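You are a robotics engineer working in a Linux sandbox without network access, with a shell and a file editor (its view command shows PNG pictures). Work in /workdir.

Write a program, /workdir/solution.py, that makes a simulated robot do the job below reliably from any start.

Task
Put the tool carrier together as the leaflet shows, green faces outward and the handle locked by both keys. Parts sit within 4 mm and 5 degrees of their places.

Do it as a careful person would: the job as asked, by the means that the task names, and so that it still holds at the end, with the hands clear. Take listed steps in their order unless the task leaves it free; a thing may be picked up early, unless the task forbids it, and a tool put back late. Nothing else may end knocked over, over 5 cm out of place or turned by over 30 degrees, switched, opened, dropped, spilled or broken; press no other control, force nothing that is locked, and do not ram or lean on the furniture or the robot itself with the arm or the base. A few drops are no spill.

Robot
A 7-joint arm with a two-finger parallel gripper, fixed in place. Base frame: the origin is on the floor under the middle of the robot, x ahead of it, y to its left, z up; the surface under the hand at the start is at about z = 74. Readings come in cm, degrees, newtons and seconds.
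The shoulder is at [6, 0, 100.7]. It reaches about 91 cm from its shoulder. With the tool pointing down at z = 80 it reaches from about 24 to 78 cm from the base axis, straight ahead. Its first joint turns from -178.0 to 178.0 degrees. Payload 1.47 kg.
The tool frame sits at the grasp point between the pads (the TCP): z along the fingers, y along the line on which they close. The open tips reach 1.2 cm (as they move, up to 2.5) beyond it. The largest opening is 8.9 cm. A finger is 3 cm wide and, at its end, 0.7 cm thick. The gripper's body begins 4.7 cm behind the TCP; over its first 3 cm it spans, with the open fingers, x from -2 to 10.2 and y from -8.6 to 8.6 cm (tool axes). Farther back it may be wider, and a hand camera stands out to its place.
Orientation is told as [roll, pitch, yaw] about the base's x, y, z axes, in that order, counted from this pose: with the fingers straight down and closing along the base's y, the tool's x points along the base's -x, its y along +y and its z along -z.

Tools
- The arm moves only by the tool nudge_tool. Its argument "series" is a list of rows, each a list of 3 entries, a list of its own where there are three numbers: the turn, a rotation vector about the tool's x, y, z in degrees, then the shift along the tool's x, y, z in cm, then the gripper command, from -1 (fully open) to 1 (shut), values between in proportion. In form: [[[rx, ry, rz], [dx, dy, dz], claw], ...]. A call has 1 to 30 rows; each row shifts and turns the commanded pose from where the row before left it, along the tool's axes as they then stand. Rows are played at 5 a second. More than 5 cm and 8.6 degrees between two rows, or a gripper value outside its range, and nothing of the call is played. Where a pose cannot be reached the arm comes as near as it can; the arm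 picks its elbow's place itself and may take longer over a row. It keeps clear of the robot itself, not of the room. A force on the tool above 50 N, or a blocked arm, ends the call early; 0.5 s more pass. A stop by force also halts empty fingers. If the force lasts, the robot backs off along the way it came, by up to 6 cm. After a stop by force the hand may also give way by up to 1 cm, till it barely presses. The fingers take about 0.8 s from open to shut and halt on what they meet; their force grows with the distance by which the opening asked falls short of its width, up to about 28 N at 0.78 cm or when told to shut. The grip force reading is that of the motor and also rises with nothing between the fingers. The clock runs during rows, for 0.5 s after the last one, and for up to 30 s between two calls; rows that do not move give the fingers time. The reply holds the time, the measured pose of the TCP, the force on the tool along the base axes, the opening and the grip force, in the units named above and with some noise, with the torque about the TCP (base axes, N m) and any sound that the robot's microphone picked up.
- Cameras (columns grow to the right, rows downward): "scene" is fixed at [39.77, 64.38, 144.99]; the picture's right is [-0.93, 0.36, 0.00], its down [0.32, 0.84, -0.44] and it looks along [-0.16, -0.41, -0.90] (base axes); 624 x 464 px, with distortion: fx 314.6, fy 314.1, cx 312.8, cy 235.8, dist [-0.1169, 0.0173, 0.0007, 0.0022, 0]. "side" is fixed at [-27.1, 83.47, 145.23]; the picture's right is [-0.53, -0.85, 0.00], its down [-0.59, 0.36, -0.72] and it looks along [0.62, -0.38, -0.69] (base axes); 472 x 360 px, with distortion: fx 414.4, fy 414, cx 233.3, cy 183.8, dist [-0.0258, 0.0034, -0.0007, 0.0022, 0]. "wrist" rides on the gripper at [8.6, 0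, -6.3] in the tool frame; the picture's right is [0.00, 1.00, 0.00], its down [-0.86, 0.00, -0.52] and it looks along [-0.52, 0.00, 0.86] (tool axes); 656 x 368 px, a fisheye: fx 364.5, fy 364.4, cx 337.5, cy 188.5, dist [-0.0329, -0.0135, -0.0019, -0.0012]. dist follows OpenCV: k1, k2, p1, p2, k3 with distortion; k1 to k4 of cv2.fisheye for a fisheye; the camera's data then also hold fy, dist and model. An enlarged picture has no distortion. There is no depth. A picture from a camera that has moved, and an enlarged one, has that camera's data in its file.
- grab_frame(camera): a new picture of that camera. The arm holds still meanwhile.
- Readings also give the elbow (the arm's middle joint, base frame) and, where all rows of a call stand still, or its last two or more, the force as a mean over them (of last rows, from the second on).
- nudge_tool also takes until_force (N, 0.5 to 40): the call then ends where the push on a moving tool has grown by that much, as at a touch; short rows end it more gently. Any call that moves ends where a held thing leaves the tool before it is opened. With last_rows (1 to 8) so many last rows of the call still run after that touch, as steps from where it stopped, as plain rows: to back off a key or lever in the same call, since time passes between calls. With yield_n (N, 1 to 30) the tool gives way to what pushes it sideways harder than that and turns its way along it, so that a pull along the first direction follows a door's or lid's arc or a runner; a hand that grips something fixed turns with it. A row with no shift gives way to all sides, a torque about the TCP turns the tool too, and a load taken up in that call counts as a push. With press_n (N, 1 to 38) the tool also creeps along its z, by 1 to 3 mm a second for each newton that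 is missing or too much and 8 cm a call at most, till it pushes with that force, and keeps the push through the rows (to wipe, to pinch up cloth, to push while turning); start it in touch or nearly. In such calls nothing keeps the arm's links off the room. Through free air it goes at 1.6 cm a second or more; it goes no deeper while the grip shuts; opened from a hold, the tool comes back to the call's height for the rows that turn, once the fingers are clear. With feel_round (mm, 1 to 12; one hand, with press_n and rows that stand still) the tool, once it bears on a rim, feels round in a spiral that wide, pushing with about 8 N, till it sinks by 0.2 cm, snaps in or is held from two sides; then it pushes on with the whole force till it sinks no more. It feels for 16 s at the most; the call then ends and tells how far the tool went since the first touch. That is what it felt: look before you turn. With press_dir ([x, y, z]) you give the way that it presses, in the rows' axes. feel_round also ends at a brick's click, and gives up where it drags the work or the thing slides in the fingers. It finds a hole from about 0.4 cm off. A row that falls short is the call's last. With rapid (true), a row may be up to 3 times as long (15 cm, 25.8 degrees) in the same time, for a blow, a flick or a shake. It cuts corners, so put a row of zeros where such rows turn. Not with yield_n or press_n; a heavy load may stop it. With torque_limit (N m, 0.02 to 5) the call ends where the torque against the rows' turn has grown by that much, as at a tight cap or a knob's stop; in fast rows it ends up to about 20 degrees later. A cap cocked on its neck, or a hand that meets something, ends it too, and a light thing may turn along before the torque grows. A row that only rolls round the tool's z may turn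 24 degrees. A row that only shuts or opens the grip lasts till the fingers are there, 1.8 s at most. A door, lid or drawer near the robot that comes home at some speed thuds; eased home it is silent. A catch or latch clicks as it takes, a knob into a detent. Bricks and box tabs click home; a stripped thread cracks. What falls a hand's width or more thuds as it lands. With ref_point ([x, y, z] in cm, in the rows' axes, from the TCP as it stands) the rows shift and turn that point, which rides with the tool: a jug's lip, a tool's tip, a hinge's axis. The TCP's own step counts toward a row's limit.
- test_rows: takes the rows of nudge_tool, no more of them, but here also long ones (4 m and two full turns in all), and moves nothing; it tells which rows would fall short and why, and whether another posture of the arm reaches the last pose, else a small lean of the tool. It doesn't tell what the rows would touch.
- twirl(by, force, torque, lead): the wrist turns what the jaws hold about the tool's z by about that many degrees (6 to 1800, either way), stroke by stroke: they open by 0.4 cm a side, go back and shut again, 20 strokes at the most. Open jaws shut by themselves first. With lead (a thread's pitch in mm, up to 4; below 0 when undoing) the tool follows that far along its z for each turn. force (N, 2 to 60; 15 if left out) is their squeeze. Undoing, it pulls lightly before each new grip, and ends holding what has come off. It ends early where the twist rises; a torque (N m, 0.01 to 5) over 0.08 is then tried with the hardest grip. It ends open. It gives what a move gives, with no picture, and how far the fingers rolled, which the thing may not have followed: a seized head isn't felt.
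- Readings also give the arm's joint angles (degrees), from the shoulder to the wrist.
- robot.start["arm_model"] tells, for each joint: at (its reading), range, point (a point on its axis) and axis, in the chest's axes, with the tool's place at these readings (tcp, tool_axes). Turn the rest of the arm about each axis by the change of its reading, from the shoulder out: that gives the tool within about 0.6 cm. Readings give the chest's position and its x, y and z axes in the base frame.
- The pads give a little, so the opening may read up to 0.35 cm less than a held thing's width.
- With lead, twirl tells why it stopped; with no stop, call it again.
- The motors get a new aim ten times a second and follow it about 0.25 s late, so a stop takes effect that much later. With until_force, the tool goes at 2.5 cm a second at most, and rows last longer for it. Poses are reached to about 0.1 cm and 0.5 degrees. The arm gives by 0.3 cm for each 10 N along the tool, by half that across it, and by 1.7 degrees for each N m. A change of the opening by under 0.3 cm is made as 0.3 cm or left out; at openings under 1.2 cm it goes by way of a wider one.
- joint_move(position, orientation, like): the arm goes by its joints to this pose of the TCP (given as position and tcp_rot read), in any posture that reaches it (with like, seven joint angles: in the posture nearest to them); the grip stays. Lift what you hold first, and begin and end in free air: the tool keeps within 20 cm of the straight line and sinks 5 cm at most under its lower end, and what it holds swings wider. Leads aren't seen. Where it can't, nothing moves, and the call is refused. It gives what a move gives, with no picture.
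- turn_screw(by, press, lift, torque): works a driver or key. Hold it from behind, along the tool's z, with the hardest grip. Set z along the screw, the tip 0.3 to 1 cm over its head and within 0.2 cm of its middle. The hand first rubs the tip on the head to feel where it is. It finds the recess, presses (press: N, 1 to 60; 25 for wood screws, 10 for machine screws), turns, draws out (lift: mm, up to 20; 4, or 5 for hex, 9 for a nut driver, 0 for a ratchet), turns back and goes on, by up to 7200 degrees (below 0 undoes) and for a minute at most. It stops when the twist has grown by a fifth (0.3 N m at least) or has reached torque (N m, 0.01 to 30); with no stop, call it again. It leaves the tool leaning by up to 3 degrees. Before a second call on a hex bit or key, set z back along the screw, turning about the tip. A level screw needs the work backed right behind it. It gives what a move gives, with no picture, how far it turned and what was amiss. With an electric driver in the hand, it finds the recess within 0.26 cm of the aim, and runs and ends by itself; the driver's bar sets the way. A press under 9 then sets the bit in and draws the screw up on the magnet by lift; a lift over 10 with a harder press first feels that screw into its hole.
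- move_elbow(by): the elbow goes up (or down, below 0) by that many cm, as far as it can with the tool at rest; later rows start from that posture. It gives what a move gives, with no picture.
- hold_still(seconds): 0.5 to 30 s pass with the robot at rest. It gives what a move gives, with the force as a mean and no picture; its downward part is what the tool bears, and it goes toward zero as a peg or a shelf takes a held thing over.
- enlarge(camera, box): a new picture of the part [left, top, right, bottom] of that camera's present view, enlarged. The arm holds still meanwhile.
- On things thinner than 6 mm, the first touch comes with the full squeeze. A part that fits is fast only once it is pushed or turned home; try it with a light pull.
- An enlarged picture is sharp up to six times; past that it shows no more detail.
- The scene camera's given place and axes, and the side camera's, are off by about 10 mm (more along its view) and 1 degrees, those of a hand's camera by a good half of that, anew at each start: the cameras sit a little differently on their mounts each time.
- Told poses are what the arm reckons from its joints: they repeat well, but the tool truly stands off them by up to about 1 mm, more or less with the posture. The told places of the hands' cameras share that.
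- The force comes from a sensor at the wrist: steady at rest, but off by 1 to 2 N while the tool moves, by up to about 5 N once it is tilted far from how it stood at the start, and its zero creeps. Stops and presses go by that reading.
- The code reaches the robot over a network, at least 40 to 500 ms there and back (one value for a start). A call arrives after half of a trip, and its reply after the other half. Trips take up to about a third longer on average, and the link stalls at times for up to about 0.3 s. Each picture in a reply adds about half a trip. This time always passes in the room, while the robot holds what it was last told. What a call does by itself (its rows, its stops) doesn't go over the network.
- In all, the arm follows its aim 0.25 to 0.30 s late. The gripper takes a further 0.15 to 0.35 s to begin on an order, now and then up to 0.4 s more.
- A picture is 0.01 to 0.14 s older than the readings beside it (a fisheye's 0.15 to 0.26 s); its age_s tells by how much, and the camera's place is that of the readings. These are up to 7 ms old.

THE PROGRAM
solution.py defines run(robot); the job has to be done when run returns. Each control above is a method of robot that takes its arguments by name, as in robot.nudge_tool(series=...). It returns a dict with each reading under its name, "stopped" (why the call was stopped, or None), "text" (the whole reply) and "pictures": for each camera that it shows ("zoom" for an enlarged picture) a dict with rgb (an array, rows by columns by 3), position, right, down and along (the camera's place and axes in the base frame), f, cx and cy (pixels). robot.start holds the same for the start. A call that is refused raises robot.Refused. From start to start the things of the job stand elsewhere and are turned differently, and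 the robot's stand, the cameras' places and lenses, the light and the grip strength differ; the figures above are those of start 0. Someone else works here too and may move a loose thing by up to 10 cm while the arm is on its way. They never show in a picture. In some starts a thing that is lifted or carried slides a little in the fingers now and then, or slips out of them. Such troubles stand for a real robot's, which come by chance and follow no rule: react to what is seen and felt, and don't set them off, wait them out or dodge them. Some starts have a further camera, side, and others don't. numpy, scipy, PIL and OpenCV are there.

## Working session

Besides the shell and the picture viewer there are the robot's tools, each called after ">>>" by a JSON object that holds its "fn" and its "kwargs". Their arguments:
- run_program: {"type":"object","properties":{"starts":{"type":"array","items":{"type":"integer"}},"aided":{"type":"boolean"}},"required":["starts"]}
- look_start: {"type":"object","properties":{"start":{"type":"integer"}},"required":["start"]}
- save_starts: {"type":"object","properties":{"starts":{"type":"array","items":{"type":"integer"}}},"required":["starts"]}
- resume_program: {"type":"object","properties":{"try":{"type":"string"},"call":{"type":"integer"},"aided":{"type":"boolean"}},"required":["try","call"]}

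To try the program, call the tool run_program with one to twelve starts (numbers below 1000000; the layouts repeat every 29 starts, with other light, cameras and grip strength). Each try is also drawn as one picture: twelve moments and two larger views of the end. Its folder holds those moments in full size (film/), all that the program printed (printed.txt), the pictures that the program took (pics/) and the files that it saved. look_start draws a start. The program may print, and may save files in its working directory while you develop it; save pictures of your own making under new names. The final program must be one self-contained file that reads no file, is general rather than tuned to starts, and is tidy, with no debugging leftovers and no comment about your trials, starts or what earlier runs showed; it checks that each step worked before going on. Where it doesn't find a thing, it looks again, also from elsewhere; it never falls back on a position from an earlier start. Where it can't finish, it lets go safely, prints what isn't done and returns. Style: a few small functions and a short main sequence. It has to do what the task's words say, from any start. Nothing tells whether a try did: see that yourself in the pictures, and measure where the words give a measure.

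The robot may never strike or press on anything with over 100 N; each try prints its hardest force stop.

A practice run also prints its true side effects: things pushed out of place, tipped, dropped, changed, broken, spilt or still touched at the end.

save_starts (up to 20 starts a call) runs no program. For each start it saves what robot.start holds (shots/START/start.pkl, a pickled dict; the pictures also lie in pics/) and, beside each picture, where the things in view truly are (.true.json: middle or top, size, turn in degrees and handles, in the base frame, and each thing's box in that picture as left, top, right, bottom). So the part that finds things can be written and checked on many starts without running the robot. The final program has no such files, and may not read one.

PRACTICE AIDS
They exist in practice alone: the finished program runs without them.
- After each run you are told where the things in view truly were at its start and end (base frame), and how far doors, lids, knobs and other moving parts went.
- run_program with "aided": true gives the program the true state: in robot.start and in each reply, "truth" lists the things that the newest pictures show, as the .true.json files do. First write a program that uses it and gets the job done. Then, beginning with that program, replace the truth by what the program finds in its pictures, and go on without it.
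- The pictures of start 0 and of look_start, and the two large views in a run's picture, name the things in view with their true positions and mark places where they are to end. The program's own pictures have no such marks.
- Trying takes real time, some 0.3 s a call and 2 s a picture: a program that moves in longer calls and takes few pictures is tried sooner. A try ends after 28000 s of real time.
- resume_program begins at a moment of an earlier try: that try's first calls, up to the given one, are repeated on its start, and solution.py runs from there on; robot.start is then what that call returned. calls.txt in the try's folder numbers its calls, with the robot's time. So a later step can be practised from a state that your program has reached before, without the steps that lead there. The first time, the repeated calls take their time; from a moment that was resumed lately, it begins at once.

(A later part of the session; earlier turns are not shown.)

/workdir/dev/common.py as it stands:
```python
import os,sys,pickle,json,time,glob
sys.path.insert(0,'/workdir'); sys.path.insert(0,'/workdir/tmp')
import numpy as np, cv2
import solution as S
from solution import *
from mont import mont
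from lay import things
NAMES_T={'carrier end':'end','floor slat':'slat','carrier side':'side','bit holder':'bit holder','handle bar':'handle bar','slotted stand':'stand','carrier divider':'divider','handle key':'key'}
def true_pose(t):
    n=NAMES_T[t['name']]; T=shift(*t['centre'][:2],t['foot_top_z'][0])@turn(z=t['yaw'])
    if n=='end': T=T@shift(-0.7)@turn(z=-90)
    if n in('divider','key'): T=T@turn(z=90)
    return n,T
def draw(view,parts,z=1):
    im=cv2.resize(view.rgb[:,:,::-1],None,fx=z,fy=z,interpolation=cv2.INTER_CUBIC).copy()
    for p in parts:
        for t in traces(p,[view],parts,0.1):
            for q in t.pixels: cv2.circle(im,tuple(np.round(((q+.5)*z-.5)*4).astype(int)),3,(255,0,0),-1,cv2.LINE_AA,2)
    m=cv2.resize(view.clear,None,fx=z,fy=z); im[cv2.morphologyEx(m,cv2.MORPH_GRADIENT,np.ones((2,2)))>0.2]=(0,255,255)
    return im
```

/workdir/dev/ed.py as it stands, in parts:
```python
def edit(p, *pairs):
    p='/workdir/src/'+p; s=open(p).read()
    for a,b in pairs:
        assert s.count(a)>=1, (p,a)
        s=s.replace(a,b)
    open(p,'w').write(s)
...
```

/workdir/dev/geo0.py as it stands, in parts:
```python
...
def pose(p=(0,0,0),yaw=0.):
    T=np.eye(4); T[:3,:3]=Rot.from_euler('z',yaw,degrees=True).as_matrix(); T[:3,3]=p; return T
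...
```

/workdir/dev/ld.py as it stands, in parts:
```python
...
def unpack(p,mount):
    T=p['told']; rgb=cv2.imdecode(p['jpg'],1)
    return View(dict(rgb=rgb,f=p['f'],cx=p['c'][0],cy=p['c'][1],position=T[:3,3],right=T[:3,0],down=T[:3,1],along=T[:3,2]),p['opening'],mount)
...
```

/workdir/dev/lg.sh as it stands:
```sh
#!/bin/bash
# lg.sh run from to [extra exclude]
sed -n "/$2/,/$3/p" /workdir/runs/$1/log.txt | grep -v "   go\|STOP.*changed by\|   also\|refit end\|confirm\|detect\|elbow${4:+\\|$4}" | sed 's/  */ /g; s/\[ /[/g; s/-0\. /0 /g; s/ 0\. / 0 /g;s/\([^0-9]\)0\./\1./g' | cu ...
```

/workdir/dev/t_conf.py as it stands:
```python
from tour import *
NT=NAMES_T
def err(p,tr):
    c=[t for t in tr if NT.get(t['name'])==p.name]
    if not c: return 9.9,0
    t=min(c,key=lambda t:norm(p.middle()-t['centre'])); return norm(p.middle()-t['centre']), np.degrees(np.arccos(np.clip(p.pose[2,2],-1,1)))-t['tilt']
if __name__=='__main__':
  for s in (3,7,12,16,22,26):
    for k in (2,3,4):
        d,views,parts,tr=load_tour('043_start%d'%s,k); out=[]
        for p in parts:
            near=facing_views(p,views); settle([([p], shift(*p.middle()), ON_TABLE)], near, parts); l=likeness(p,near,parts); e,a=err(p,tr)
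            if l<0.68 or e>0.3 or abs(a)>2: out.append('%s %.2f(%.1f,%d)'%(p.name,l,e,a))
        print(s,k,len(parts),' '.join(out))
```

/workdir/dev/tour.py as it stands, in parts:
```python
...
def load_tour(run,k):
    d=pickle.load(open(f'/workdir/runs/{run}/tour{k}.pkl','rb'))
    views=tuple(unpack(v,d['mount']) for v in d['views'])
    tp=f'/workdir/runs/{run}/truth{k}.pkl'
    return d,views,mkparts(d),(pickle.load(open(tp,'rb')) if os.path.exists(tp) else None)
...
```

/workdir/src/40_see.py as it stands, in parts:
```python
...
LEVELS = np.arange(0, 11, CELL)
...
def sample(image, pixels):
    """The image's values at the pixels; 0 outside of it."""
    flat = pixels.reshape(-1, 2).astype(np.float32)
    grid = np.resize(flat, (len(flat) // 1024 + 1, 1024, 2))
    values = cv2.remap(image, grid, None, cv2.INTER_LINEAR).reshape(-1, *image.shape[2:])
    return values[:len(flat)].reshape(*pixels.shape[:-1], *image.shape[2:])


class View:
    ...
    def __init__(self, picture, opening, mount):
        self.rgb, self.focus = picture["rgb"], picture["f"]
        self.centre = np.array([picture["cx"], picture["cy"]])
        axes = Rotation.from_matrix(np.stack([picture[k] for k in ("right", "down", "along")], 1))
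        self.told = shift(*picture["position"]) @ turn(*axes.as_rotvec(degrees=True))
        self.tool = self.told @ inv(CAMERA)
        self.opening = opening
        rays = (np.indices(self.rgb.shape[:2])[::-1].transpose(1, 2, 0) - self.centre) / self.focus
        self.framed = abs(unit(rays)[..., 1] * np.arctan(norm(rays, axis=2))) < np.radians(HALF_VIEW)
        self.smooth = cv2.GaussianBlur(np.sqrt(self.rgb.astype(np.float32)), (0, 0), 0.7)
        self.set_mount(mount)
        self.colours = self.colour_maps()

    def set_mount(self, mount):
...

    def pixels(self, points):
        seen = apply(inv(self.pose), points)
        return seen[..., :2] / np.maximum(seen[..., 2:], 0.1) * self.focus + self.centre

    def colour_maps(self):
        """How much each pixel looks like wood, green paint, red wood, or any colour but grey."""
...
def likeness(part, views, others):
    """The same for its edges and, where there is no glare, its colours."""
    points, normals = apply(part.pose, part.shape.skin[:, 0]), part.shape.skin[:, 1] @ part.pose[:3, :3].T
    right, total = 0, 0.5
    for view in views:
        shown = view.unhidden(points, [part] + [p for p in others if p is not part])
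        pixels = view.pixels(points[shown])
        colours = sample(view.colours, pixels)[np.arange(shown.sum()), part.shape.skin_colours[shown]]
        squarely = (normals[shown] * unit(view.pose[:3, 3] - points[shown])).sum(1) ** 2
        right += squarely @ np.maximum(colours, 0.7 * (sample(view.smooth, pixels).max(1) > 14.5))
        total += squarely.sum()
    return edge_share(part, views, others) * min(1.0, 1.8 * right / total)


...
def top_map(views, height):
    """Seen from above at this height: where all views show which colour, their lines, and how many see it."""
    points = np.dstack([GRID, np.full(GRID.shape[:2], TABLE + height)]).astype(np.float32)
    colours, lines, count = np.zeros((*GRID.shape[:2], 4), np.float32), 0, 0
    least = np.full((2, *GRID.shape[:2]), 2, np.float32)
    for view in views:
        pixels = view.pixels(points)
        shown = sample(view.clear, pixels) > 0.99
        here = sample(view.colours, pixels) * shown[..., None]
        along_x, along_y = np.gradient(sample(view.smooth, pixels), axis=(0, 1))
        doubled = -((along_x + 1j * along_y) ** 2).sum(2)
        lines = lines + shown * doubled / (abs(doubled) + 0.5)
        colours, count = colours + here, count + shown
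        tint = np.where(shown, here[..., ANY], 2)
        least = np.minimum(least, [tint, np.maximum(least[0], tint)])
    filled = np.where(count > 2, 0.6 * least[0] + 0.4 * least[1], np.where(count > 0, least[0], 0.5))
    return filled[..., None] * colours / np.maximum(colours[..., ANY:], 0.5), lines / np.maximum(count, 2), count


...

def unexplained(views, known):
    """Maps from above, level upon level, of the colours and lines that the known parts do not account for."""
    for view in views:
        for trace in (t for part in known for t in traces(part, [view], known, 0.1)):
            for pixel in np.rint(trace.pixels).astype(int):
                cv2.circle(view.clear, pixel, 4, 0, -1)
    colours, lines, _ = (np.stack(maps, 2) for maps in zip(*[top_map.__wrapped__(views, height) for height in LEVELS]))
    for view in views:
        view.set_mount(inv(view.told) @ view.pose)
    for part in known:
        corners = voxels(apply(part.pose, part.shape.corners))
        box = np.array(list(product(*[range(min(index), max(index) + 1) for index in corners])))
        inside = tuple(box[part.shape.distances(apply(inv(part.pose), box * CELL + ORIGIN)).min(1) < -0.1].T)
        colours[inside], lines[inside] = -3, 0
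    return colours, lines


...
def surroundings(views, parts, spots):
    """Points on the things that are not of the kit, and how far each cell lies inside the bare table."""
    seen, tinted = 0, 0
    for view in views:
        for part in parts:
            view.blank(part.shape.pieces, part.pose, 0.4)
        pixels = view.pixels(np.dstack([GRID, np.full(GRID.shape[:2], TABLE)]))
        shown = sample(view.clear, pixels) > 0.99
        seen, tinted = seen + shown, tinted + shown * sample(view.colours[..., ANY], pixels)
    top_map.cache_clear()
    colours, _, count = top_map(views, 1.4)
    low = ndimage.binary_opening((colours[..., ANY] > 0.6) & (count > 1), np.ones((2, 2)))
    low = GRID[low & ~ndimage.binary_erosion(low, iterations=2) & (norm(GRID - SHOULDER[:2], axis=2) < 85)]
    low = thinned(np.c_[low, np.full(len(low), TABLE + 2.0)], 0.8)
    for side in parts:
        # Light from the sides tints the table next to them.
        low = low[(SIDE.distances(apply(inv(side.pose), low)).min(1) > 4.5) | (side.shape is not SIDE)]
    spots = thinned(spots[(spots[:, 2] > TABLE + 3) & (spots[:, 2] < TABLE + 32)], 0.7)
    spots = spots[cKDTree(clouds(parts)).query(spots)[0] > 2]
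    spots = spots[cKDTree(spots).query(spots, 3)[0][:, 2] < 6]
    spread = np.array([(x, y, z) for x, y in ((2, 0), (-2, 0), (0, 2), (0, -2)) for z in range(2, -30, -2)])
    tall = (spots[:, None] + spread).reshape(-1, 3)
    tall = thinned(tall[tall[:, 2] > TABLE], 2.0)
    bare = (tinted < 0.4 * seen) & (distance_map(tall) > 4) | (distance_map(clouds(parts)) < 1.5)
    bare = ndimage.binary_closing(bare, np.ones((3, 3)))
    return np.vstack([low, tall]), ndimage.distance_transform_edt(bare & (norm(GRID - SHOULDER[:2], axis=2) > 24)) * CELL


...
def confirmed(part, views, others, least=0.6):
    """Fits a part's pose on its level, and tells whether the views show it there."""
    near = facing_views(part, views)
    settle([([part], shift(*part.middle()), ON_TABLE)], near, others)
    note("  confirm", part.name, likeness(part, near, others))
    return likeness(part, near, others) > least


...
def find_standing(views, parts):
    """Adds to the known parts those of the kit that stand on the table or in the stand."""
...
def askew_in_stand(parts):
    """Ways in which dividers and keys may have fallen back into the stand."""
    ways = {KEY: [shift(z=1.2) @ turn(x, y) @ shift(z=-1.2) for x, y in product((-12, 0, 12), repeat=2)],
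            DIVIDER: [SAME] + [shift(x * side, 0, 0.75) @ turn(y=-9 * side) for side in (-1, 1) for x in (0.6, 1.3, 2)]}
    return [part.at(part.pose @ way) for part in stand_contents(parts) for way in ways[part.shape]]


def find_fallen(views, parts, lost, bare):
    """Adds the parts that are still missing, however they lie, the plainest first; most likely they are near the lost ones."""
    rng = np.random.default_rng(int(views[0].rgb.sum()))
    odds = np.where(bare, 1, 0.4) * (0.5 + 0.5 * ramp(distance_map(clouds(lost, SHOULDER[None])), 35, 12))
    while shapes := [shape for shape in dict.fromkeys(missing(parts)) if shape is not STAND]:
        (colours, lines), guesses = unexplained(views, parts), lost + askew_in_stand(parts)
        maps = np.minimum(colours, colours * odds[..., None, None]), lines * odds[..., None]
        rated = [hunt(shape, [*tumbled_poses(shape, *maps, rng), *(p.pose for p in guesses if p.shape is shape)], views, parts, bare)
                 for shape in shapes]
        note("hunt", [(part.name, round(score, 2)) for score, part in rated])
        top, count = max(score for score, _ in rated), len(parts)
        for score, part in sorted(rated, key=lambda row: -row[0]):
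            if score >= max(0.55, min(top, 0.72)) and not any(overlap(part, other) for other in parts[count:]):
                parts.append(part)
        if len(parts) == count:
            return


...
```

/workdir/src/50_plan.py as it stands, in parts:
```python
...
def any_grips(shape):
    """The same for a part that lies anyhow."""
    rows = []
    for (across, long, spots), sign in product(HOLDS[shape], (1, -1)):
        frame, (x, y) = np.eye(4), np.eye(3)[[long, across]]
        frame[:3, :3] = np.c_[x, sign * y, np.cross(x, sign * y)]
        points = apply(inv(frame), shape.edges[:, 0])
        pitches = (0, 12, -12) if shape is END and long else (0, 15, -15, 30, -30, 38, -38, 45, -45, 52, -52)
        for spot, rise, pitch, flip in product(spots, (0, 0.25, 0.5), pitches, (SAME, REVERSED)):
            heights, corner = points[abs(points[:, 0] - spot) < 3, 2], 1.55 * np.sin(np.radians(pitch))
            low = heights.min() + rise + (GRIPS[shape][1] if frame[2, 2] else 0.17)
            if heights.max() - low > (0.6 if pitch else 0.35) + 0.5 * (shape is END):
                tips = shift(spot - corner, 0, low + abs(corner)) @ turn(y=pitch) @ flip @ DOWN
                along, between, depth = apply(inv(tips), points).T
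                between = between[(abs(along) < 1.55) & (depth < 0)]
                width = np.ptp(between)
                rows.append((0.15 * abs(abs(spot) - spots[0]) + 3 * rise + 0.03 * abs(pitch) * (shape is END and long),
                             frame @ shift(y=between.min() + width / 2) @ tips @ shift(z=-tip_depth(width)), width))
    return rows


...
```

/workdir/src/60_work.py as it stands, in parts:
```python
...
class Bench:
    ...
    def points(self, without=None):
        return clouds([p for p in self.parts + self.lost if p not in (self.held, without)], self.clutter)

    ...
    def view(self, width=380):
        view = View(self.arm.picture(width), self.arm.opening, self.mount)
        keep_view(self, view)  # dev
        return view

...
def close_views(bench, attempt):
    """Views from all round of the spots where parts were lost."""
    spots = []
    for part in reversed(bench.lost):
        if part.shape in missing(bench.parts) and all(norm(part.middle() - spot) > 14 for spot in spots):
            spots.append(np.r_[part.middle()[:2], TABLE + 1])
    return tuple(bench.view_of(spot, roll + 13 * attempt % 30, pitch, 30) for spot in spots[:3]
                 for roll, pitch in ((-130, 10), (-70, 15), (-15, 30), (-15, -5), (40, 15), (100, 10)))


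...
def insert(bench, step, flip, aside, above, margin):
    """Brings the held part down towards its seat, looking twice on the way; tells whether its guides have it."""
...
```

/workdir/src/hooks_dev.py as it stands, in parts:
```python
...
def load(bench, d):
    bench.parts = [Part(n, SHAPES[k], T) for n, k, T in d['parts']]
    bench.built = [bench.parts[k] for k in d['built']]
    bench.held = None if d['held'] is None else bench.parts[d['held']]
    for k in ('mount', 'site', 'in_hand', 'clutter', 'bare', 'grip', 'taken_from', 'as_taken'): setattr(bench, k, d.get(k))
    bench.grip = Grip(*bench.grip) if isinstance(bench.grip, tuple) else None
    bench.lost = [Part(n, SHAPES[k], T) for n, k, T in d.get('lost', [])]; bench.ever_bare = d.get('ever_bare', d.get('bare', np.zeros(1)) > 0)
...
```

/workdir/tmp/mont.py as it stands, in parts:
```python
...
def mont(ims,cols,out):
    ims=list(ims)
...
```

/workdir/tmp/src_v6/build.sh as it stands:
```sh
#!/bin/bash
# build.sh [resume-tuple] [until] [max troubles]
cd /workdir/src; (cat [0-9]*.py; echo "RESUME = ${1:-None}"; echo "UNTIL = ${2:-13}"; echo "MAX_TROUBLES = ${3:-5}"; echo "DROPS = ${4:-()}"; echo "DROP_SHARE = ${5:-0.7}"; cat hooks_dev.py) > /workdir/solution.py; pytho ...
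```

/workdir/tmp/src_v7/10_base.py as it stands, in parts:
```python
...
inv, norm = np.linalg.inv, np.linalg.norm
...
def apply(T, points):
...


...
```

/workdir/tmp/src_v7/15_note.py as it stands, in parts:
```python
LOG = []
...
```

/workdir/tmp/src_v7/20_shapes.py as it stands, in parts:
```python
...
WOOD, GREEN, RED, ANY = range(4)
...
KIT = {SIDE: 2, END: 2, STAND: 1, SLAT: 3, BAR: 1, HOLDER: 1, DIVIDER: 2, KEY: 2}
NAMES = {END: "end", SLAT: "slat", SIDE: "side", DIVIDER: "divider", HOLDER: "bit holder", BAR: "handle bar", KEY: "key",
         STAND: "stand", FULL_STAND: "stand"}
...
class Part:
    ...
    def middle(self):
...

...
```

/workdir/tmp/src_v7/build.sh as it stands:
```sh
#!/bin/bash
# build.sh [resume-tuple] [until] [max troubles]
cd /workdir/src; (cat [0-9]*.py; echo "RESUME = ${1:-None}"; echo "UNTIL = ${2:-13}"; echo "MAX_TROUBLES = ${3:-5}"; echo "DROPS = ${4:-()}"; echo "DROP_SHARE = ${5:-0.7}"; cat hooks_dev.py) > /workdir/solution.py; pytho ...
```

```bash
cd /workdir; dev/lg.sh 044_start9 "state 5" "state T6" "refit\|there"; grep "TROUBLE\|STOCK\|^pick\|drag\|hemmed\|parking" runs/044_start9/log.txt | tail -32 | sed 's/  */ /g' | cut -c1-170
```

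```text
== state 5 call 388 time 901.60 cpu 220
true_end [. -.32 .02 -.22 .01 -.31]
 grip 1.39 1.40 [-.6 .1 .2]
 inspect slat .71 moved [.07 .01 -.01 0 -.01 -.16] off [.09 -.07 0 -.01 0 -.75] #36
true_end [.05 .02 0 -.09 0 .12]
push_slat 4.69
 inspect slat .73 moved [-.01 .18 .01 .01 0 -.06] off [.08 .1 0 -.01 -.01 -.81] #37
push_slat 4.53
parking side 17.11
pick side 3.49 [-4.89 2.15 3.2 ] [0 .88 .47] 8.40 0 [78.89 77.25 77.99 -29.94 17.79 -26.17]
 sight side [-.01 -.03 .02 0 0 -.01]
 grip 6.41 6.40 [-.3 .5 .2]
 measure .90 [.08 -.08 -.02 -.01 -.1 .04] carrier [.06 .06 0 . 0 .21] #40
 truth carrier side [.03 .07 -.06] tilt 90 z [.01 -.03]
 lower [.01 .16 -.05 -.1 .07 .08] [-.4 .8 .6]
parking side 7.88
pick side .80 [-.31 2.08 -3.2 ] [. 1. .] 8.40 0 [24.12 36.68 76.68 113.88 41.15 18.22]
 sight side [-.01 -.01 -.04 0 .03 -.01]
TROUBLE 5 the side is in the way of the fingers
== state T4 call 430 time 1010.90 cpu 231
tour 5 call 470
carrier [(.84), (.86), (.81), (.85), (.78)]
hunt [('side', (.91))]
mount [-.04 -.01 -.6 .32 -.27 -.21] 14 missing []
 STOCK side [16.96 61.37 75.18] [-.01 -.99 .17] err .59 tilt 80.43 90
 STOCK side [43.51 19.81 74.61] [0 1. .] err .15 tilt 90.00 90
 inspect slat .80 moved [-.02 .03 .02 0 0 .02] off [.13 .12 0 -.01 -.01 -.8 ] #43
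== state 5 call 489 time 1164.90 cpu 257
true_end [.02 .01 0 -.13 0 .16]
push_slat 4.56
parking side 8.47
pick side .35 [. -1.56 3.2 ] [-.01 -.99 .17] 8.40 0 [79.67 62.2 76.72 144.5 8.04 -5.2 ]
 sight side [-.05 .02 .1 0 .06 -.01]
TROUBLE 5 the side is not where it was
== state T5 call 492 time 1176.90 cpu 260
tour 6 call 529
carrier [(.8), (.82), (.81), (.84), (.72)]
hunt [('side', (.88))]
mount [-.05 -.03 -.56 .3 -.27 -.21] 14 missing []
 STOCK side [43.52 19.83 74.61] [0 1. -.] err .14 tilt 90.00 90
 STOCK side [16.97 61.33 74.59] [. -1. -.] err .07 tilt 90.00 90
 inspect slat .81 moved [-.03 0 -.01 0 0 -.12] off [.13 .12 0 -.01 0 -.87] #45
== state 5 call 549 time 1326.40 cpu 285
true_end [.03 .02 .01 -.19 .01 .18]
push_slat 4.54
parking side 7.65
pick side .80 [-.31 2.08 -3.2 ] [0 1. -.] 8.40 0 [23.95 36.62 76.69 114.03 41.09 18.32]
 sight side [.08 -.02 .05 0 .05 -.01]
TROUBLE 5 the side is in the way of the fingers
== state T6 call 554 time 1348.10 cpu 295
== state 5 call 612 time 1505.60 cpu 326
true_end [.04 .03 .01 -.11 .01 .06]
push_slat 4.57
 inspect slat .74 moved [.01 0 .01 0 0 -.09] off [.14 .12 0 -.02 -.01 -1. ] #49
push_slat 4.58
parking side 6.91
pick side .82 [-.27 -2.09 -3.2 ] [0 -1. .] 8.40 0 [74.96 58.58 76.65 -30.81 -19.46 -32.63]
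 sight side [.02 -.01 0 0 .07 0 ]
TROUBLE 5 the side is in the way of the fingers
== state T7 call 625 time 1547.60 cpu 330
tour 8 call 664
carrier [(.83), (.85), (.79), (.83), (.73)]
hunt [('side', (.88))]
mount [-.05 -.02 -.56 .32 -.25 -.21] 14 missing []
 STOCK side [43.53 19.81 74.59] [0 1. -.] err .16 tilt 90.00 90
 STOCK side [16.99 61.33 74.6 ] [. -1. -.] err .09 tilt 90.00 90
 inspect slat .81 moved [-.03 .01 .02 0 0 .09] off [.14 .11 0 -.02 -.01 -.85] #52
== state 5 call 684 time 1705.30 cpu 360
true_end [.02 .05 -.02 -.06 .01 -.02]
push_slat 4.57
 inspect slat .77 moved [.01 .02 0 0 0 -.11] off [.14 .12 0 -.02 -.01 -.89] #53
push_slat 4.53
parking side 7.65
pick side .80 [-.31 2.08 -3.2 ] [0 1. -.] 8.40 0 [23.92 36.62 76.67 114.04 41.08 18.33]
 sight side [.11 0 .04 0 .05 0 ]
TROUBLE 5 the side is in the way of the fingers
== state T8 call 697 time 1754.40 cpu 372
tour 9 call 735
carrier [(.81), (.83), (.81), (.84), (.73)]
hunt [('side', (.88))]
mount [-.04 -.02 -.57 .29 -.29 -.2 ] 14 missing []
 STOCK side [16.99 61.33 74.59] [0 -1. -.] err .09 tilt 90.01 90
 STOCK side [43.51 19.82 74.63] [0 1. .] err .14 tilt 90.00 90
 inspect slat .81 moved [-.01 .01 0 0 . -.02] off [.15 .13 0 -.03 -.01 -.89] #56
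== state 5 call 754 time 1907.90 cpu 401
true_end [.04 .04 -.01 -.08 .01 .04]
push_slat 4.55
parking side 6.91
pick side .82 [-.27 -2.09 -3.2 ] [0 -1. -.] 8.40 0 [74.91 58.58 76.69 -30.71 -19.41 -32.66]
 sight side [-.02 0 .02 0 .1 0 ]
TROUBLE 5 the side is in the way of the fingers
== state T9 call 759 time 1923.80 cpu 405
tour 10 call 798
carrier [(.84), (.83), (.77), (.83), (.76)]
hunt [('side', (.9))]
mount [-.05 -.05 -.54 .27 -.26 -.22] 14 missing []
 STOCK side [43.53 19.81 74.6 ] [0 1. -.] err .15 tilt 90.00 90
 STOCK side [17.11 61.71 74.56] [0 -1. -.] err .12 tilt 90.00 90
 inspect slat .80 moved [.01 .01 .01 0 0 -.05] off [.14 .14 0 -.03 -.01 -.96] #59
== state 5 call 819 time 2083.60 cpu 434
true_end [.03 .03 .01 -.14 .02 .15]
push_slat 4.54
parking side 7.65
pick side .80 [-.31 2.08 -3.2 ] [0 1. -.] 8.40 0 [23.92 36.62 76.67 114.03 41.09 18.32]
 sight side [.09 -.02 .05 0 .08 -.01]
TROUBLE 5 the side is in the way of the fingers
== state T10 call 824 time 2106.70 cpu 446
tour 11 call 864
carrier [(.83), (.84), (.8), (.84), (.73)]
hunt [('side', (.88))]
mount [-.07 -.04 -.57 .28 -.24 -.22] 14 missing []
 STOCK side [17.14 61.68 74.59] [. -1. -.] err .15 tilt 90.00 90
 STOCK side [43.53 19.82 74.65] [0 1. -.] err .16 tilt 90.00 90
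 inspect slat .77 moved [-.01 .01 -.01 0 0 -.17] off [.12 .13 0 -.03 -.01 -.95] #62
== state 5 call 883 time 2262.50 cpu 474
true_end [.01 .05 0 -.14 .02 .08]
push_slat 4.51
parking side 6.40
pick side .82 [-.27 -2.09 -3.2 ] [. -1. -.] 8.40 0 [74.84 58.97 76.69 -30.45 -19.27 -32.76]
 sight side [.01 0 .07 0 -.08 0 ]
TROUBLE 5 the side is in the way of the fingers
== state T11 call 888 time 2278.00 cpu 477
tour 12 call 927
carrier [(.79), (.8), (.77), (.82), (.75)]
hunt [('side', (.92)), ('key', (.8))]
mount [-.04 -.04 -.63 .27 -.28 -.22] 14 missing []
 STOCK side [43.52 19.82 74.71] [0 1. -.] err .18 tilt 90.00 90
 STOCK side [17.12 61.71 74.66] [0 -1. -.] err .13 tilt 90.00 90
 STOCK key [29.47 38.6 77.41] [.04 .02 1. ] err .21 tilt 2.37 0
 inspect slat .81 moved [.03 -.05 0 0 0 -.12] off [.11 .15 0 -.04 -.01 -.83] #65
== state 5 call 960 time 2474.80 cpu 516
true_end [.04 .01 -.01 -.12 .02 .4 ]
push_slat 4.51
parking side 7.63
pick side .80 [.31 2.08 3.2 ] [0 1. -.] 8.40 0 [28.24 42.33 76.78 -70.29 -42.36 -15.18]
 sight side [.07 -.01 .01 0 .03 0 ]
 grip 6.41 6.40 [-.6 .7 .5]
 measure .93 [.03 .08 0 -.04 -.23 .01] carrier [.06 .08 0 0 0 -.05] #68
 truth carrier side [0 -.06 -.07] tilt 90 z [-.05 -.08]
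 lower [.17 .01 -.03 .05 -.18 .13] [.2 1. .5]
parking side 3.22
pick side .80 [.69 0 6.03] [1. 0 .] 3.20 0 [26.27 46.11 86.09 -106.69 43.1 -12.93]
 sight side [0 .11 -.02 1.28 0 -.01]
 grip 1.20 1.20 [-.1 .8 .1]
 measure .90 [.04 -.04 0 0 .7 .05] carrier [-.02 -.04 0 0 . -.11] #71
 truth carrier side [-.03 .03 -.04] tilt 0 z [.1 -.07]
 lower [-.03 -.07 .17 -.07 .1 -.08] [-.4 .8 .2]
pick side .21 [. 0 5.68] [. 0 1.] 3.20 0 [26. 42.5 79.68 -70. 0 . ]
 sight side [-.03 -.05 0 . 0 -.11]
 grip 1.20 1.20 [-.5 .6 .4]
 SOUND 1003 9]
joints allow a turn about the tool's z of: [90.0, -270.0]
chest position: [-.0, .01, 100.7]
chest axes: [[1.0, .0, .0], [.0, 1.0, .0], [.0, .0, 1.0]]
heard: thud
DEVDROP side 8 [57.52 23.21 103.74]
TROUBLE 5 the side slipped out of the fingers
== state T12 call 1006 time 2585.70 cpu 533
tour 13 call 1045
carrier [(.84), (.86), (.82), (.85), (.75)]
hunt [('key', (.79))]
mount [-.02 -.01 -.61 .3 -.31 -.21] 14 missing []
 STOCK side [17.12 61.71 74.65] [0 -1. -.] err .13 tilt 90.00 90
 inspect slat .77 moved [.01 -.01 0 0 0 -.2 ] off [.03 .13 -.01 -.04 .01 -.7 ] #74
== state 5 call 1065 time 2734.40 cpu 556
true_end [.04 .04 -.01 -.11 .02 .35]
push_slat 4.51
pick side .20 [. 0 5.68] [0 0 1.] 3.20 0 [24.87 48.69 79.69 -80.03 -.01 .01]
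 sight side [.06 .02 0 . 0 -.04]
 grip 1.20 1.20 [-.6 1. .4]
 measure .85 [. .03 0 0 -.01 0 ] carrier [.05 .12 0 0 0 -.04] #77
 truth carrier side [0 -.04 .01] tilt 0 z [-.03 .05]
 lower [-.12 -.07 .04 -.1 .2 -.02] [-.7 1.2 -.3]
 measure .85 [0 .01 0 0 -.03 -.01] carrier [0 -.01 -.01 0 0 -.02] #78
 truth carrier side [.04 -.02 -.01] tilt 0 z [.03 -.04]
 lower [.01 -.02 .01 0 -.03 0 ] [-1.6 1.2 .4]
 inspect side .92 moved [-.01 -.1 0 .08 0 .08] off [.03 0 . .08 0 -.03] #79
== state 6 call 1087 time 2782.20 cpu 557
push_slat 4.78
 inspect side .91 moved [. -.05 .01 -.05 0 -.09] off [.05 0 0 .13 0 .02] #80
push_slat 4.41
parking side 6.90
pick side .82 [-.27 -2.09 -3.2 ] [0 -1. -.] 8.40 0 [74.87 58.99 76.75 -30.51 -19.29 -32.73]
 sight side [-.01 -.01 .02 0 .08 0 ]
 grip 1.27 6.40 [-.3 -3. 15.5]
TROUBLE 6 the side is not in the fingers
== state T13 call 1104 time 2833.30 cpu 562
tour 14 call 1143
carrier [(.83), (.82), (.81), (.69), (.79), (.89)]
hunt [('side', (.89))]
mount [-.03 0 -.57 .32 -.3 -.2 ] 14 missing []
 STOCK side [20.01 60.24 74.59] [0 -1. -.] err .11 tilt 90.00 90
 inspect side .92 moved [.01 0 .01 .1 0 -.03] off [.04 -.02 -.01 -.02 0 -.02] #83
== state 6 call 1162 time 2986.70 cpu 590
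push_slat 4.34
parking side 6.65
pick side 1.17 [-.27 -2.09 -3.2 ] [0 -1. -.] 8.40 0 [72.02 57.99 76.68 -32.13 -20.21 -32.17]
 sight side [-.03 0 .02 0 .17 0 ]
TROUBLE 6 the side is in the way of the fingers
== state T14 call 1167 time 3002.30 cpu 594
 STOCK side [43.51 19.82 74.63] [-0. 1. 0.] err 0.14 tilt 90.00 90
parking side 6.91
pick side 0.82 [-0.27 -2.09 -3.2 ] [-0. -1. -0.] 8.40 0 [ 74.91 58.58 76.69 -30.71 -19.41 -32.66]
TROUBLE 5 the side is in the way of the fingers
 STOCK side [43.53 19.81 74.6 ] [-0. 1. -0.] err 0.15 tilt 90.00 90
 STOCK side [17.11 61.71 74.56] [-0. -1. -0.] err 0.12 tilt 90.00 90
parking side 7.65
pick side 0.80 [-0.31 2.08 -3.2 ] [-0. 1. -0.] 8.40 0 [ 23.92 36.62 76.67 114.03 41.09 18.32]
TROUBLE 5 the side is in the way of the fingers
 STOCK side [17.14 61.68 74.59] [ 0. -1. -0.] err 0.15 tilt 90.00 90
 STOCK side [43.53 19.82 74.65] [-0. 1. -0.] err 0.16 tilt 90.00 90
parking side 6.40
pick side 0.82 [-0.27 -2.09 -3.2 ] [ 0. -1. -0.] 8.40 0 [ 74.84 58.97 76.69 -30.45 -19.27 -32.76]
TROUBLE 5 the side is in the way of the fingers
 STOCK side [43.52 19.82 74.71] [-0. 1. -0.] err 0.18 tilt 90.00 90
 STOCK side [17.12 61.71 74.66] [-0. -1. -0.] err 0.13 tilt 90.00 90
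 STOCK key [29.47 38.6 77.41] [0.04 0.02 1. ] err 0.21 tilt 2.37 0
parking side 7.63
pick side 0.80 [0.31 2.08 3.2 ] [-0. 1. -0.] 8.40 0 [ 28.24 42.33 76.78 -70.29 -42.36 -15.18]
parking side 3.22
pick side 0.80 [0.69 0. 6.03] [1. 0. 0.] 3.20 0 [ 26.27 46.11 86.09 -106.69 43.1 -12.93]
pick side 0.21 [0. 0. 5.68] [0. 0. 1.] 3.20 0 [ 26. 42.5 79.68 -70. 0. 0. ]
TROUBLE 5 the side slipped out of the fingers
 STOCK side [17.12 61.71 74.65] [-0. -1. -0.] err 0.13 tilt 90.00 90
pick side 0.20 [0. 0. 5.68] [-0. 0. 1.] 3.20 0 [ 24.87 48.69 79.69 -80.03 -0.01 0.01]
parking side 6.90
pick side 0.82 [-0.27 -2.09 -3.2 ] [-0. -1. -0.] 8.40 0 [ 74.87 58.99 76.75 -30.51 -19.29 -32.73]
TROUBLE 6 the side is not in the fingers
 STOCK side [20.01 60.24 74.59] [-0. -1. -0.] err 0.11 tilt 90.00 90
parking side 6.65
pick side 1.17 [-0.27 -2.09 -3.2 ] [-0. -1. -0.] 8.40 0 [ 72.02 57.99 76.68 -32.13 -20.21 -32.17]
TROUBLE 6 the side is in the way of the fingers
```

```bash
cd /workdir; grep -B7 "TROUBLE . the side is in the way\|side is not in the f" runs/044_start9/log.txt | grep "   go\|STOP\|TROUBLE\|grip" | sed 's/  */ /g' | cut -c1-170 | head -24;  grep -B7 "TROUBLE . the side is in the way" runs/044_start1/log.txt | grep "   go\|STOP\|TROUBLE\|grip" | sed 's/  */ /g' | cut -c1-170 | head -12; grep -n "sight side\|there side" runs/044_start9/log.txt | head -6; cat dev/snap.py | head -30
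```

```text
 go [ 0.02 -0.02 0.05 -0.02 0.21 0.02] [-0.5 0.3 0.3] 
 STOP 430 stopped in row 9: the force on the tool changed by as much as was asked; the commanded pos
 go [ 0.13 0.04 -0.69 -0.18 0.21 -0.12] [-1.4 0.3 2.4] stopped in row 9: the force on the tool changed by as much a
TROUBLE 5 the side is in the way of the fingers
 go [-0.04 -0.02 -0.03 0.11 0.12 0.09] [-0.2 0.4 0.1] 
 STOP 554 stopped in row 10: the force on the tool changed by as much as was asked; the commanded po
 go [ 0.01 0.08 -0.71 -0.77 -0.17 -0.34] [-0.4 0.1 1.1] stopped in row 10: the force on the tool changed by as much 
TROUBLE 5 the side is in the way of the fingers
 go [ 0.14 -0.03 -0.03 0.08 -0.2 -0.1 ] [0.1 0.5 0.2] 
 STOP 625 stopped in row 10: the force on the tool changed by as much as was asked; the commanded po
 go [ 0.11 -0.22 -0.53 0.62 -0.2 -0.02] [0.5 0. 1.6] stopped in row 10: the force on the tool changed by as much 
TROUBLE 5 the side is in the way of the fingers
 go [-0.03 -0.01 -0.05 0.13 0.02 -0.14] [-0.3 0.5 0.3] 
 STOP 697 stopped in row 10: the force on the tool changed by as much as was asked; the commanded po
 go [-0.01 0.07 -0.81 -0.36 -0.18 -0.35] [-1. 0.2 1.5] stopped in row 10: the force on the tool changed by as much 
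TROUBLE 5 the side is in the way of the fingers
 go [-0.03 -0.06 0. 0.27 -0.09 -0.08] [ 0. 0.6 -0.1] 
 STOP 759 stopped in row 9: the force on the tool changed by as much as was asked; the commanded pos
 go [ 0.29 -0.12 -0.4 0.93 0.11 0.24] [0. 0.9 0.7] stopped in row 9: the force on the tool changed by as much a
TROUBLE 5 the side is in the way of the fingers
 go [-0.01 0.1 0.01 -0.05 0.02 -0.05] [-0.2 0.9 0.8] 
 STOP 824 stopped in row 9: the force on the tool changed by as much as was asked; the commanded pos
 go [ 0.07 0.08 -0.68 -0.67 -0.27 -0.34] [-1. 0.2 2.9] stopped in row 9: the force on the tool changed by as much a
TROUBLE 5 the side is in the way of the fingers
 go [-0.03 -0. -0.09 -0.1 -0.2 0.04] [-0.5 0.2 -0.1] 
 STOP 425 stopped in row 10: the force on the tool changed by as much as was asked; the commanded po
 go [-0.05 -0.01 -0.45 0.1 -0.2 0.04] [-0.4 0.3 2.3] stopped in row 10: the force on the tool changed by as much 
TROUBLE 5 the side is in the way of the fingers
 go [ 0.06 -0.05 -0.03 -0.16 0.1 0.16] [-0.2 0. -0.3] 
 STOP 488 stopped in row 10: the force on the tool changed by as much as was asked; the commanded po
 go [ 0.15 -0.1 -0.54 -0.22 0.1 0.02] [-1.1 1. 1.2] stopped in row 10: the force on the tool changed by as much 
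TROUBLE 5 the side is in the way of the fingers
 go [0.01 0.05 0.03 0.14 0.1 0.21] [-0.7 0.2 -0.2] 
 STOP 551 stopped in row 9: the force on the tool changed by as much as was asked; the commanded pos
 go [-0.03 0. -0.41 0.31 -0. 0.3 ] [-0.8 0.3 1.7] stopped in row 9: the force on the tool changed by as much a
TROUBLE 5 the side is in the way of the fingers
350:  sight side [-0.01 -0.03  0.02 -0.   -0.   -0.01]
351:  there side 0.92 #38
353:  there side 0.87 #39
370:  sight side [-0.01 -0.01 -0.04  0.    0.03 -0.01]
371:  there side 0.83 #41
373:  there side 0.82 #42
from common import *
def unpack(d,mount):
    T=d['told']
    return View(dict(rgb=cv2.imdecode(d['jpg'],1),f=d['f'],cx=d['c'][0],cy=d['c'][1],right=T[:3,0],down=T[:3,1],along=T[:3,2],position=T[:3,3]),d['opening'],mount)
def mkparts(d): return [Part(n,SHAPES[k],T) for n,k,T in d['parts']]
def load_snap(run,k):
    d=pickle.load(open(f'/workdir/runs/{run}/snap{k:03d}.pkl','rb'))
    return d,unpack(d,d['mount']),mkparts(d)
if __name__=='__main__':
    ims=[]
    for k in map(int,sys.argv[2:]):
        d,v,parts=load_snap(sys.argv[1],abs(k)); v=v if k>0 else unpack(d['other'],d['mount']); im=draw(v,parts); cv2.putText(im,str(k),(5,25),0,1,(0,0,255),2); ims.append(im)
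    mont(ims,min(3,len(ims)),'../tmp/m.png')
def back(v,pose,px,axis,val):
    T=inv(pose)@v.pose; r=T[:3,:3]@np.r_[(np.array(px)-v.centre)/v.focus,1]; o=T[:3,3]
    return o+r*(val-o[axis])/r[axis]
def profile(v,pose,y,z,xs):
    """colour steps along the part's x at given y,z"""
    P=apply(pose,np.c_[xs,np.full(len(xs),y),np.full(len(xs),z)])
    c=sum(sample(v.smooth,v.pixels(P+d*pose[:3,1])) for d in (-.1,0,.1))/3
    g=norm(np.gradient(c,axis=0),axis=1); k=np.where((g==ndimage.maximum_filter1d(g,7))&(g>0.25*np.percentile(g,98)))[0]
    return [(round(float(xs[i]),2),round(float(g[i]),2)) for i in k]
```

```bash
cd /workdir; python3 - <<'E'
import sys; sys.path.insert(0,'dev')
from ed import *
edit('50_plan.py',("""                along, between, depth = apply(inv(tips), points).T
                between = between[(abs(along) < 1.55) & (depth < 0)]""","""                along, _, depth = apply(inv(tips), points).T
                between = points[(abs(along) < 1.55) & (depth < 0), 1]"""))
E
bash src/build.sh; tail -3 runs/044_start5/calls.txt | cut -c1-200; cd dev; cat > t_stock.py <<'E'
from tour import *
from t_conf import err
import resource
def mem(): return resource.getrusage(0).ru_maxrss//1024
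run,k=sys.argv[1],int(sys.argv[2]); t0=time.time()
d,views,former,tr=load_tour(run,k); c=pickle.load(open(f'../runs/{run}/close{k}.pkl','rb'))
close=tuple(unpack(v,d['mount']) for v in c['views']); print('views',len(close),mem())
parts=[p for p in former if confirmed(p,views,former)]; find_standing(views,parts); print('standing',mem(),time.time()-t0)
lost=[Part(n,[s for s in KIT if NAMES[s]==n][0],T) for n,T in c['lost']]; n=len(parts); S.LOG.clear()
find_fallen(views+close,parts,lost,c['ever_bare']); print('fallen',mem(),time.time()-t0,S.LOG)
for p in parts[n:]: print(p.name,p.middle().round(1),p.pose[2,:3].round(2),tr and err(p,tr))
mont([draw(v,parts) for v in close[:6]],3,'../tmp/m.png')
E
python3 t_stock.py 044_start5 2; free -m; cat /sys/fs/cgroup/memory.max /sys/fs/cgroup/memory.events 2>/dev/null
```

```text
124 281.1 s enlarge
125 285.3 s nudge_tool
126 285.3 s enlarge
views 18 655
standing 831 7.8818840980529785
fallen 1184 96.77096629142761 ["hunt [('side', (0.83)), ('end', (0.75)), ('handle bar', (0.44)), ('key', (0.65))]", "hunt [('side', (0.85)), ('handle bar', (0.86)), ('key', (0.65))]", "hunt [('key', (0.65))]"]
side [ 8.2 57.2 76.8] [-0.    1.   -0.01] None
end [23.2 57.2 76.8] [-0.03  0.99  0.16] None
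handle bar [15.2 66.8 75.1] [0. 0. 1.] None
side [24.3 60.4 74.6] [-0. -1. -0.] None
key [33.5 30.  76.8] [ 0. -0.  1.] None
               total        used        free      shared  buff/cache   available
Mem:            3984         377        3323          13         519        3607
Swap:              0           0           0
```

```bash
cd /workdir; python3 - <<'E'
import sys; sys.path.insert(0,'dev')
from ed import *
edit('40_see.py',
("        self.colours = self.colour_maps()\n","        self.colours = (255 * self.colour_maps()).astype(np.uint8)\n"),
("    def pixels(self, points):","    def colours_at(self, pixels):\n        return sample(self.colours, pixels) / np.float32(255)\n\n    def pixels(self, points):"),
("sample(view.colours, pixels)","view.colours_at(pixels)"),
("sample(view.colours[..., ANY], pixels)","view.colours_at(pixels)[..., ANY]"),
("    return filled[..., None] * colours / np.maximum(colours[..., ANY:], 0.5), lines / np.maximum(count, 2), count",
 "    colours *= filled[..., None] / np.maximum(colours[..., ANY:], 0.5)\n    return colours, (lines / np.maximum(count, 2)).astype(np.complex64), count"),
("def unexplained(views, known):\n    \"\"\"Maps from above, level upon level, of the colours and lines that the known parts do not account for.\"\"\"",
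 "def unexplained(views, known, odds):\n    \"\"\"Maps from above, level upon level, of the colours and lines that the known parts do not account for, weighted by odds.\"\"\""),
("""    colours, lines, _ = (np.stack(maps, 2) for maps in zip(*[top_map.__wrapped__(views, height) for height in LEVELS]))
""","""    colours, lines = np.zeros((*odds.shape, len(LEVELS), 4), np.float32), np.zeros((*odds.shape, len(LEVELS)), np.complex64)
    for k, height in enumerate(LEVELS):
        here = top_map.__wrapped__(views, height)
        colours[:, :, k], lines[:, :, k] = here[0] * odds[..., None], here[1] * odds
"""),
("""        (colours, lines), guesses = unexplained(views, parts), lost + askew_in_stand(parts)
        maps = np.minimum(colours, colours * odds[..., None, None]), lines * odds[..., None]
""","""        maps, guesses = unexplained(views, parts, odds), lost + askew_in_stand(parts)
"""),
("    top_map.cache_clear()\n    colours, _, count = top_map(views, 1.4)","    top_map.cache_clear()\n    colours, _, count = top_map.__wrapped__(views, 1.4)"))
edit('60_work.py',("for spot in spots[:3]","for spot in spots[:2]"))
E
bash src/build.sh; cd dev; sed -i 's/for v in c\[.views.\])/for v in c["views"][:12])/' t_stock.py; python3 t_stock.py 044_start5 2; python3 -c "
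from tour import *
d,views,former,tr=load_tour('044_start5',2); v=views[0]
print([(k,x.dtype,x.shape) for k,x in vars(v).items() if hasattr(x,'shape') and x.size>100])"; grep -h "confirm key\|confirm div" ../runs/044_start*/log.txt | awk '{print $2,$3}' | sort | awk '{a[$1]=a[$1]" "$2} END{for(k in a) print k,a[k]}' | cut -c1-700
```

```text
views 12 429
standing 560 9.108759880065918
fallen 689 98.33528017997742 ["hunt [('side', (0.82)), ('end', (0.73)), ('handle bar', (0.44)), ('key', (0.65))]", "hunt [('side', (0.85)), ('handle bar', (0.86)), ('key', (0.65))]", "hunt [('key', (0.65))]"]
side [ 8.2 57.2 76.8] [-0.    1.   -0.02] None
end [23.2 57.2 76.7] [-0.03  0.99  0.15] None
handle bar [15.2 66.8 75.1] [0. 0. 1.] None
side [24.3 60.4 74.6] [-0. -1. -0.] None
key [33.5 30.  76.8] [-0. -0.  1.] None
[('rgb', dtype('uint8'), (656, 656, 3)), ('framed', dtype('bool'), (656, 656)), ('smooth', dtype('float32'), (656, 656, 3)), ('clear', dtype('float32'), (656, 656)), ('colours', dtype('uint8'), (656, 656, 4))]
divider  0.70 0.70 0.71 0.72 0.75 0.75 0.76 0.76 0.76 0.76 0.76 0.77 0.77 0.77 0.77 0.77 0.78 0.78 0.78 0.78 0.79 0.79 0.79 0.79 0.79 0.79 0.79 0.80 0.80 0.80 0.80 0.80 0.80 0.80 0.80 0.80 0.80 0.81 0.81 0.81 0.81 0.81 0.82 0.82 0.82 0.82 0.83 0.83 0.83 0.83 0.83 0.83 0.83 0.83 0.84 0.84 0.84 0.84 0.84 0.84 0.85 0.85 0.85 0.85 0.86 0.86 0.86 0.86 0.87
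key  0.23 0.41 0.49 0.52 0.54 0.54 0.54 0.56 0.57 0.60 0.62 0.62 0.62 0.65 0.65 0.65 0.66 0.66 0.67 0.67 0.67 0.67 0.68 0.68 0.68 0.69 0.69 0.69 0.69 0.70 0.70 0.70 0.70 0.70 0.70 0.70 0.71 0.71 0.71 0.71 0.71 0.71 0.72 0.72 0.72 0.72 0.72 0.72 0.73 0.73 0.73 0.73 0.73 0.74 0.74 0.74 0.75 0.75 0.75 0.75 0.75 0.76 0.76 0.76 0.77 0.77 0.77 0.79 0.80 0.81 0.81 0.82 0.84
```

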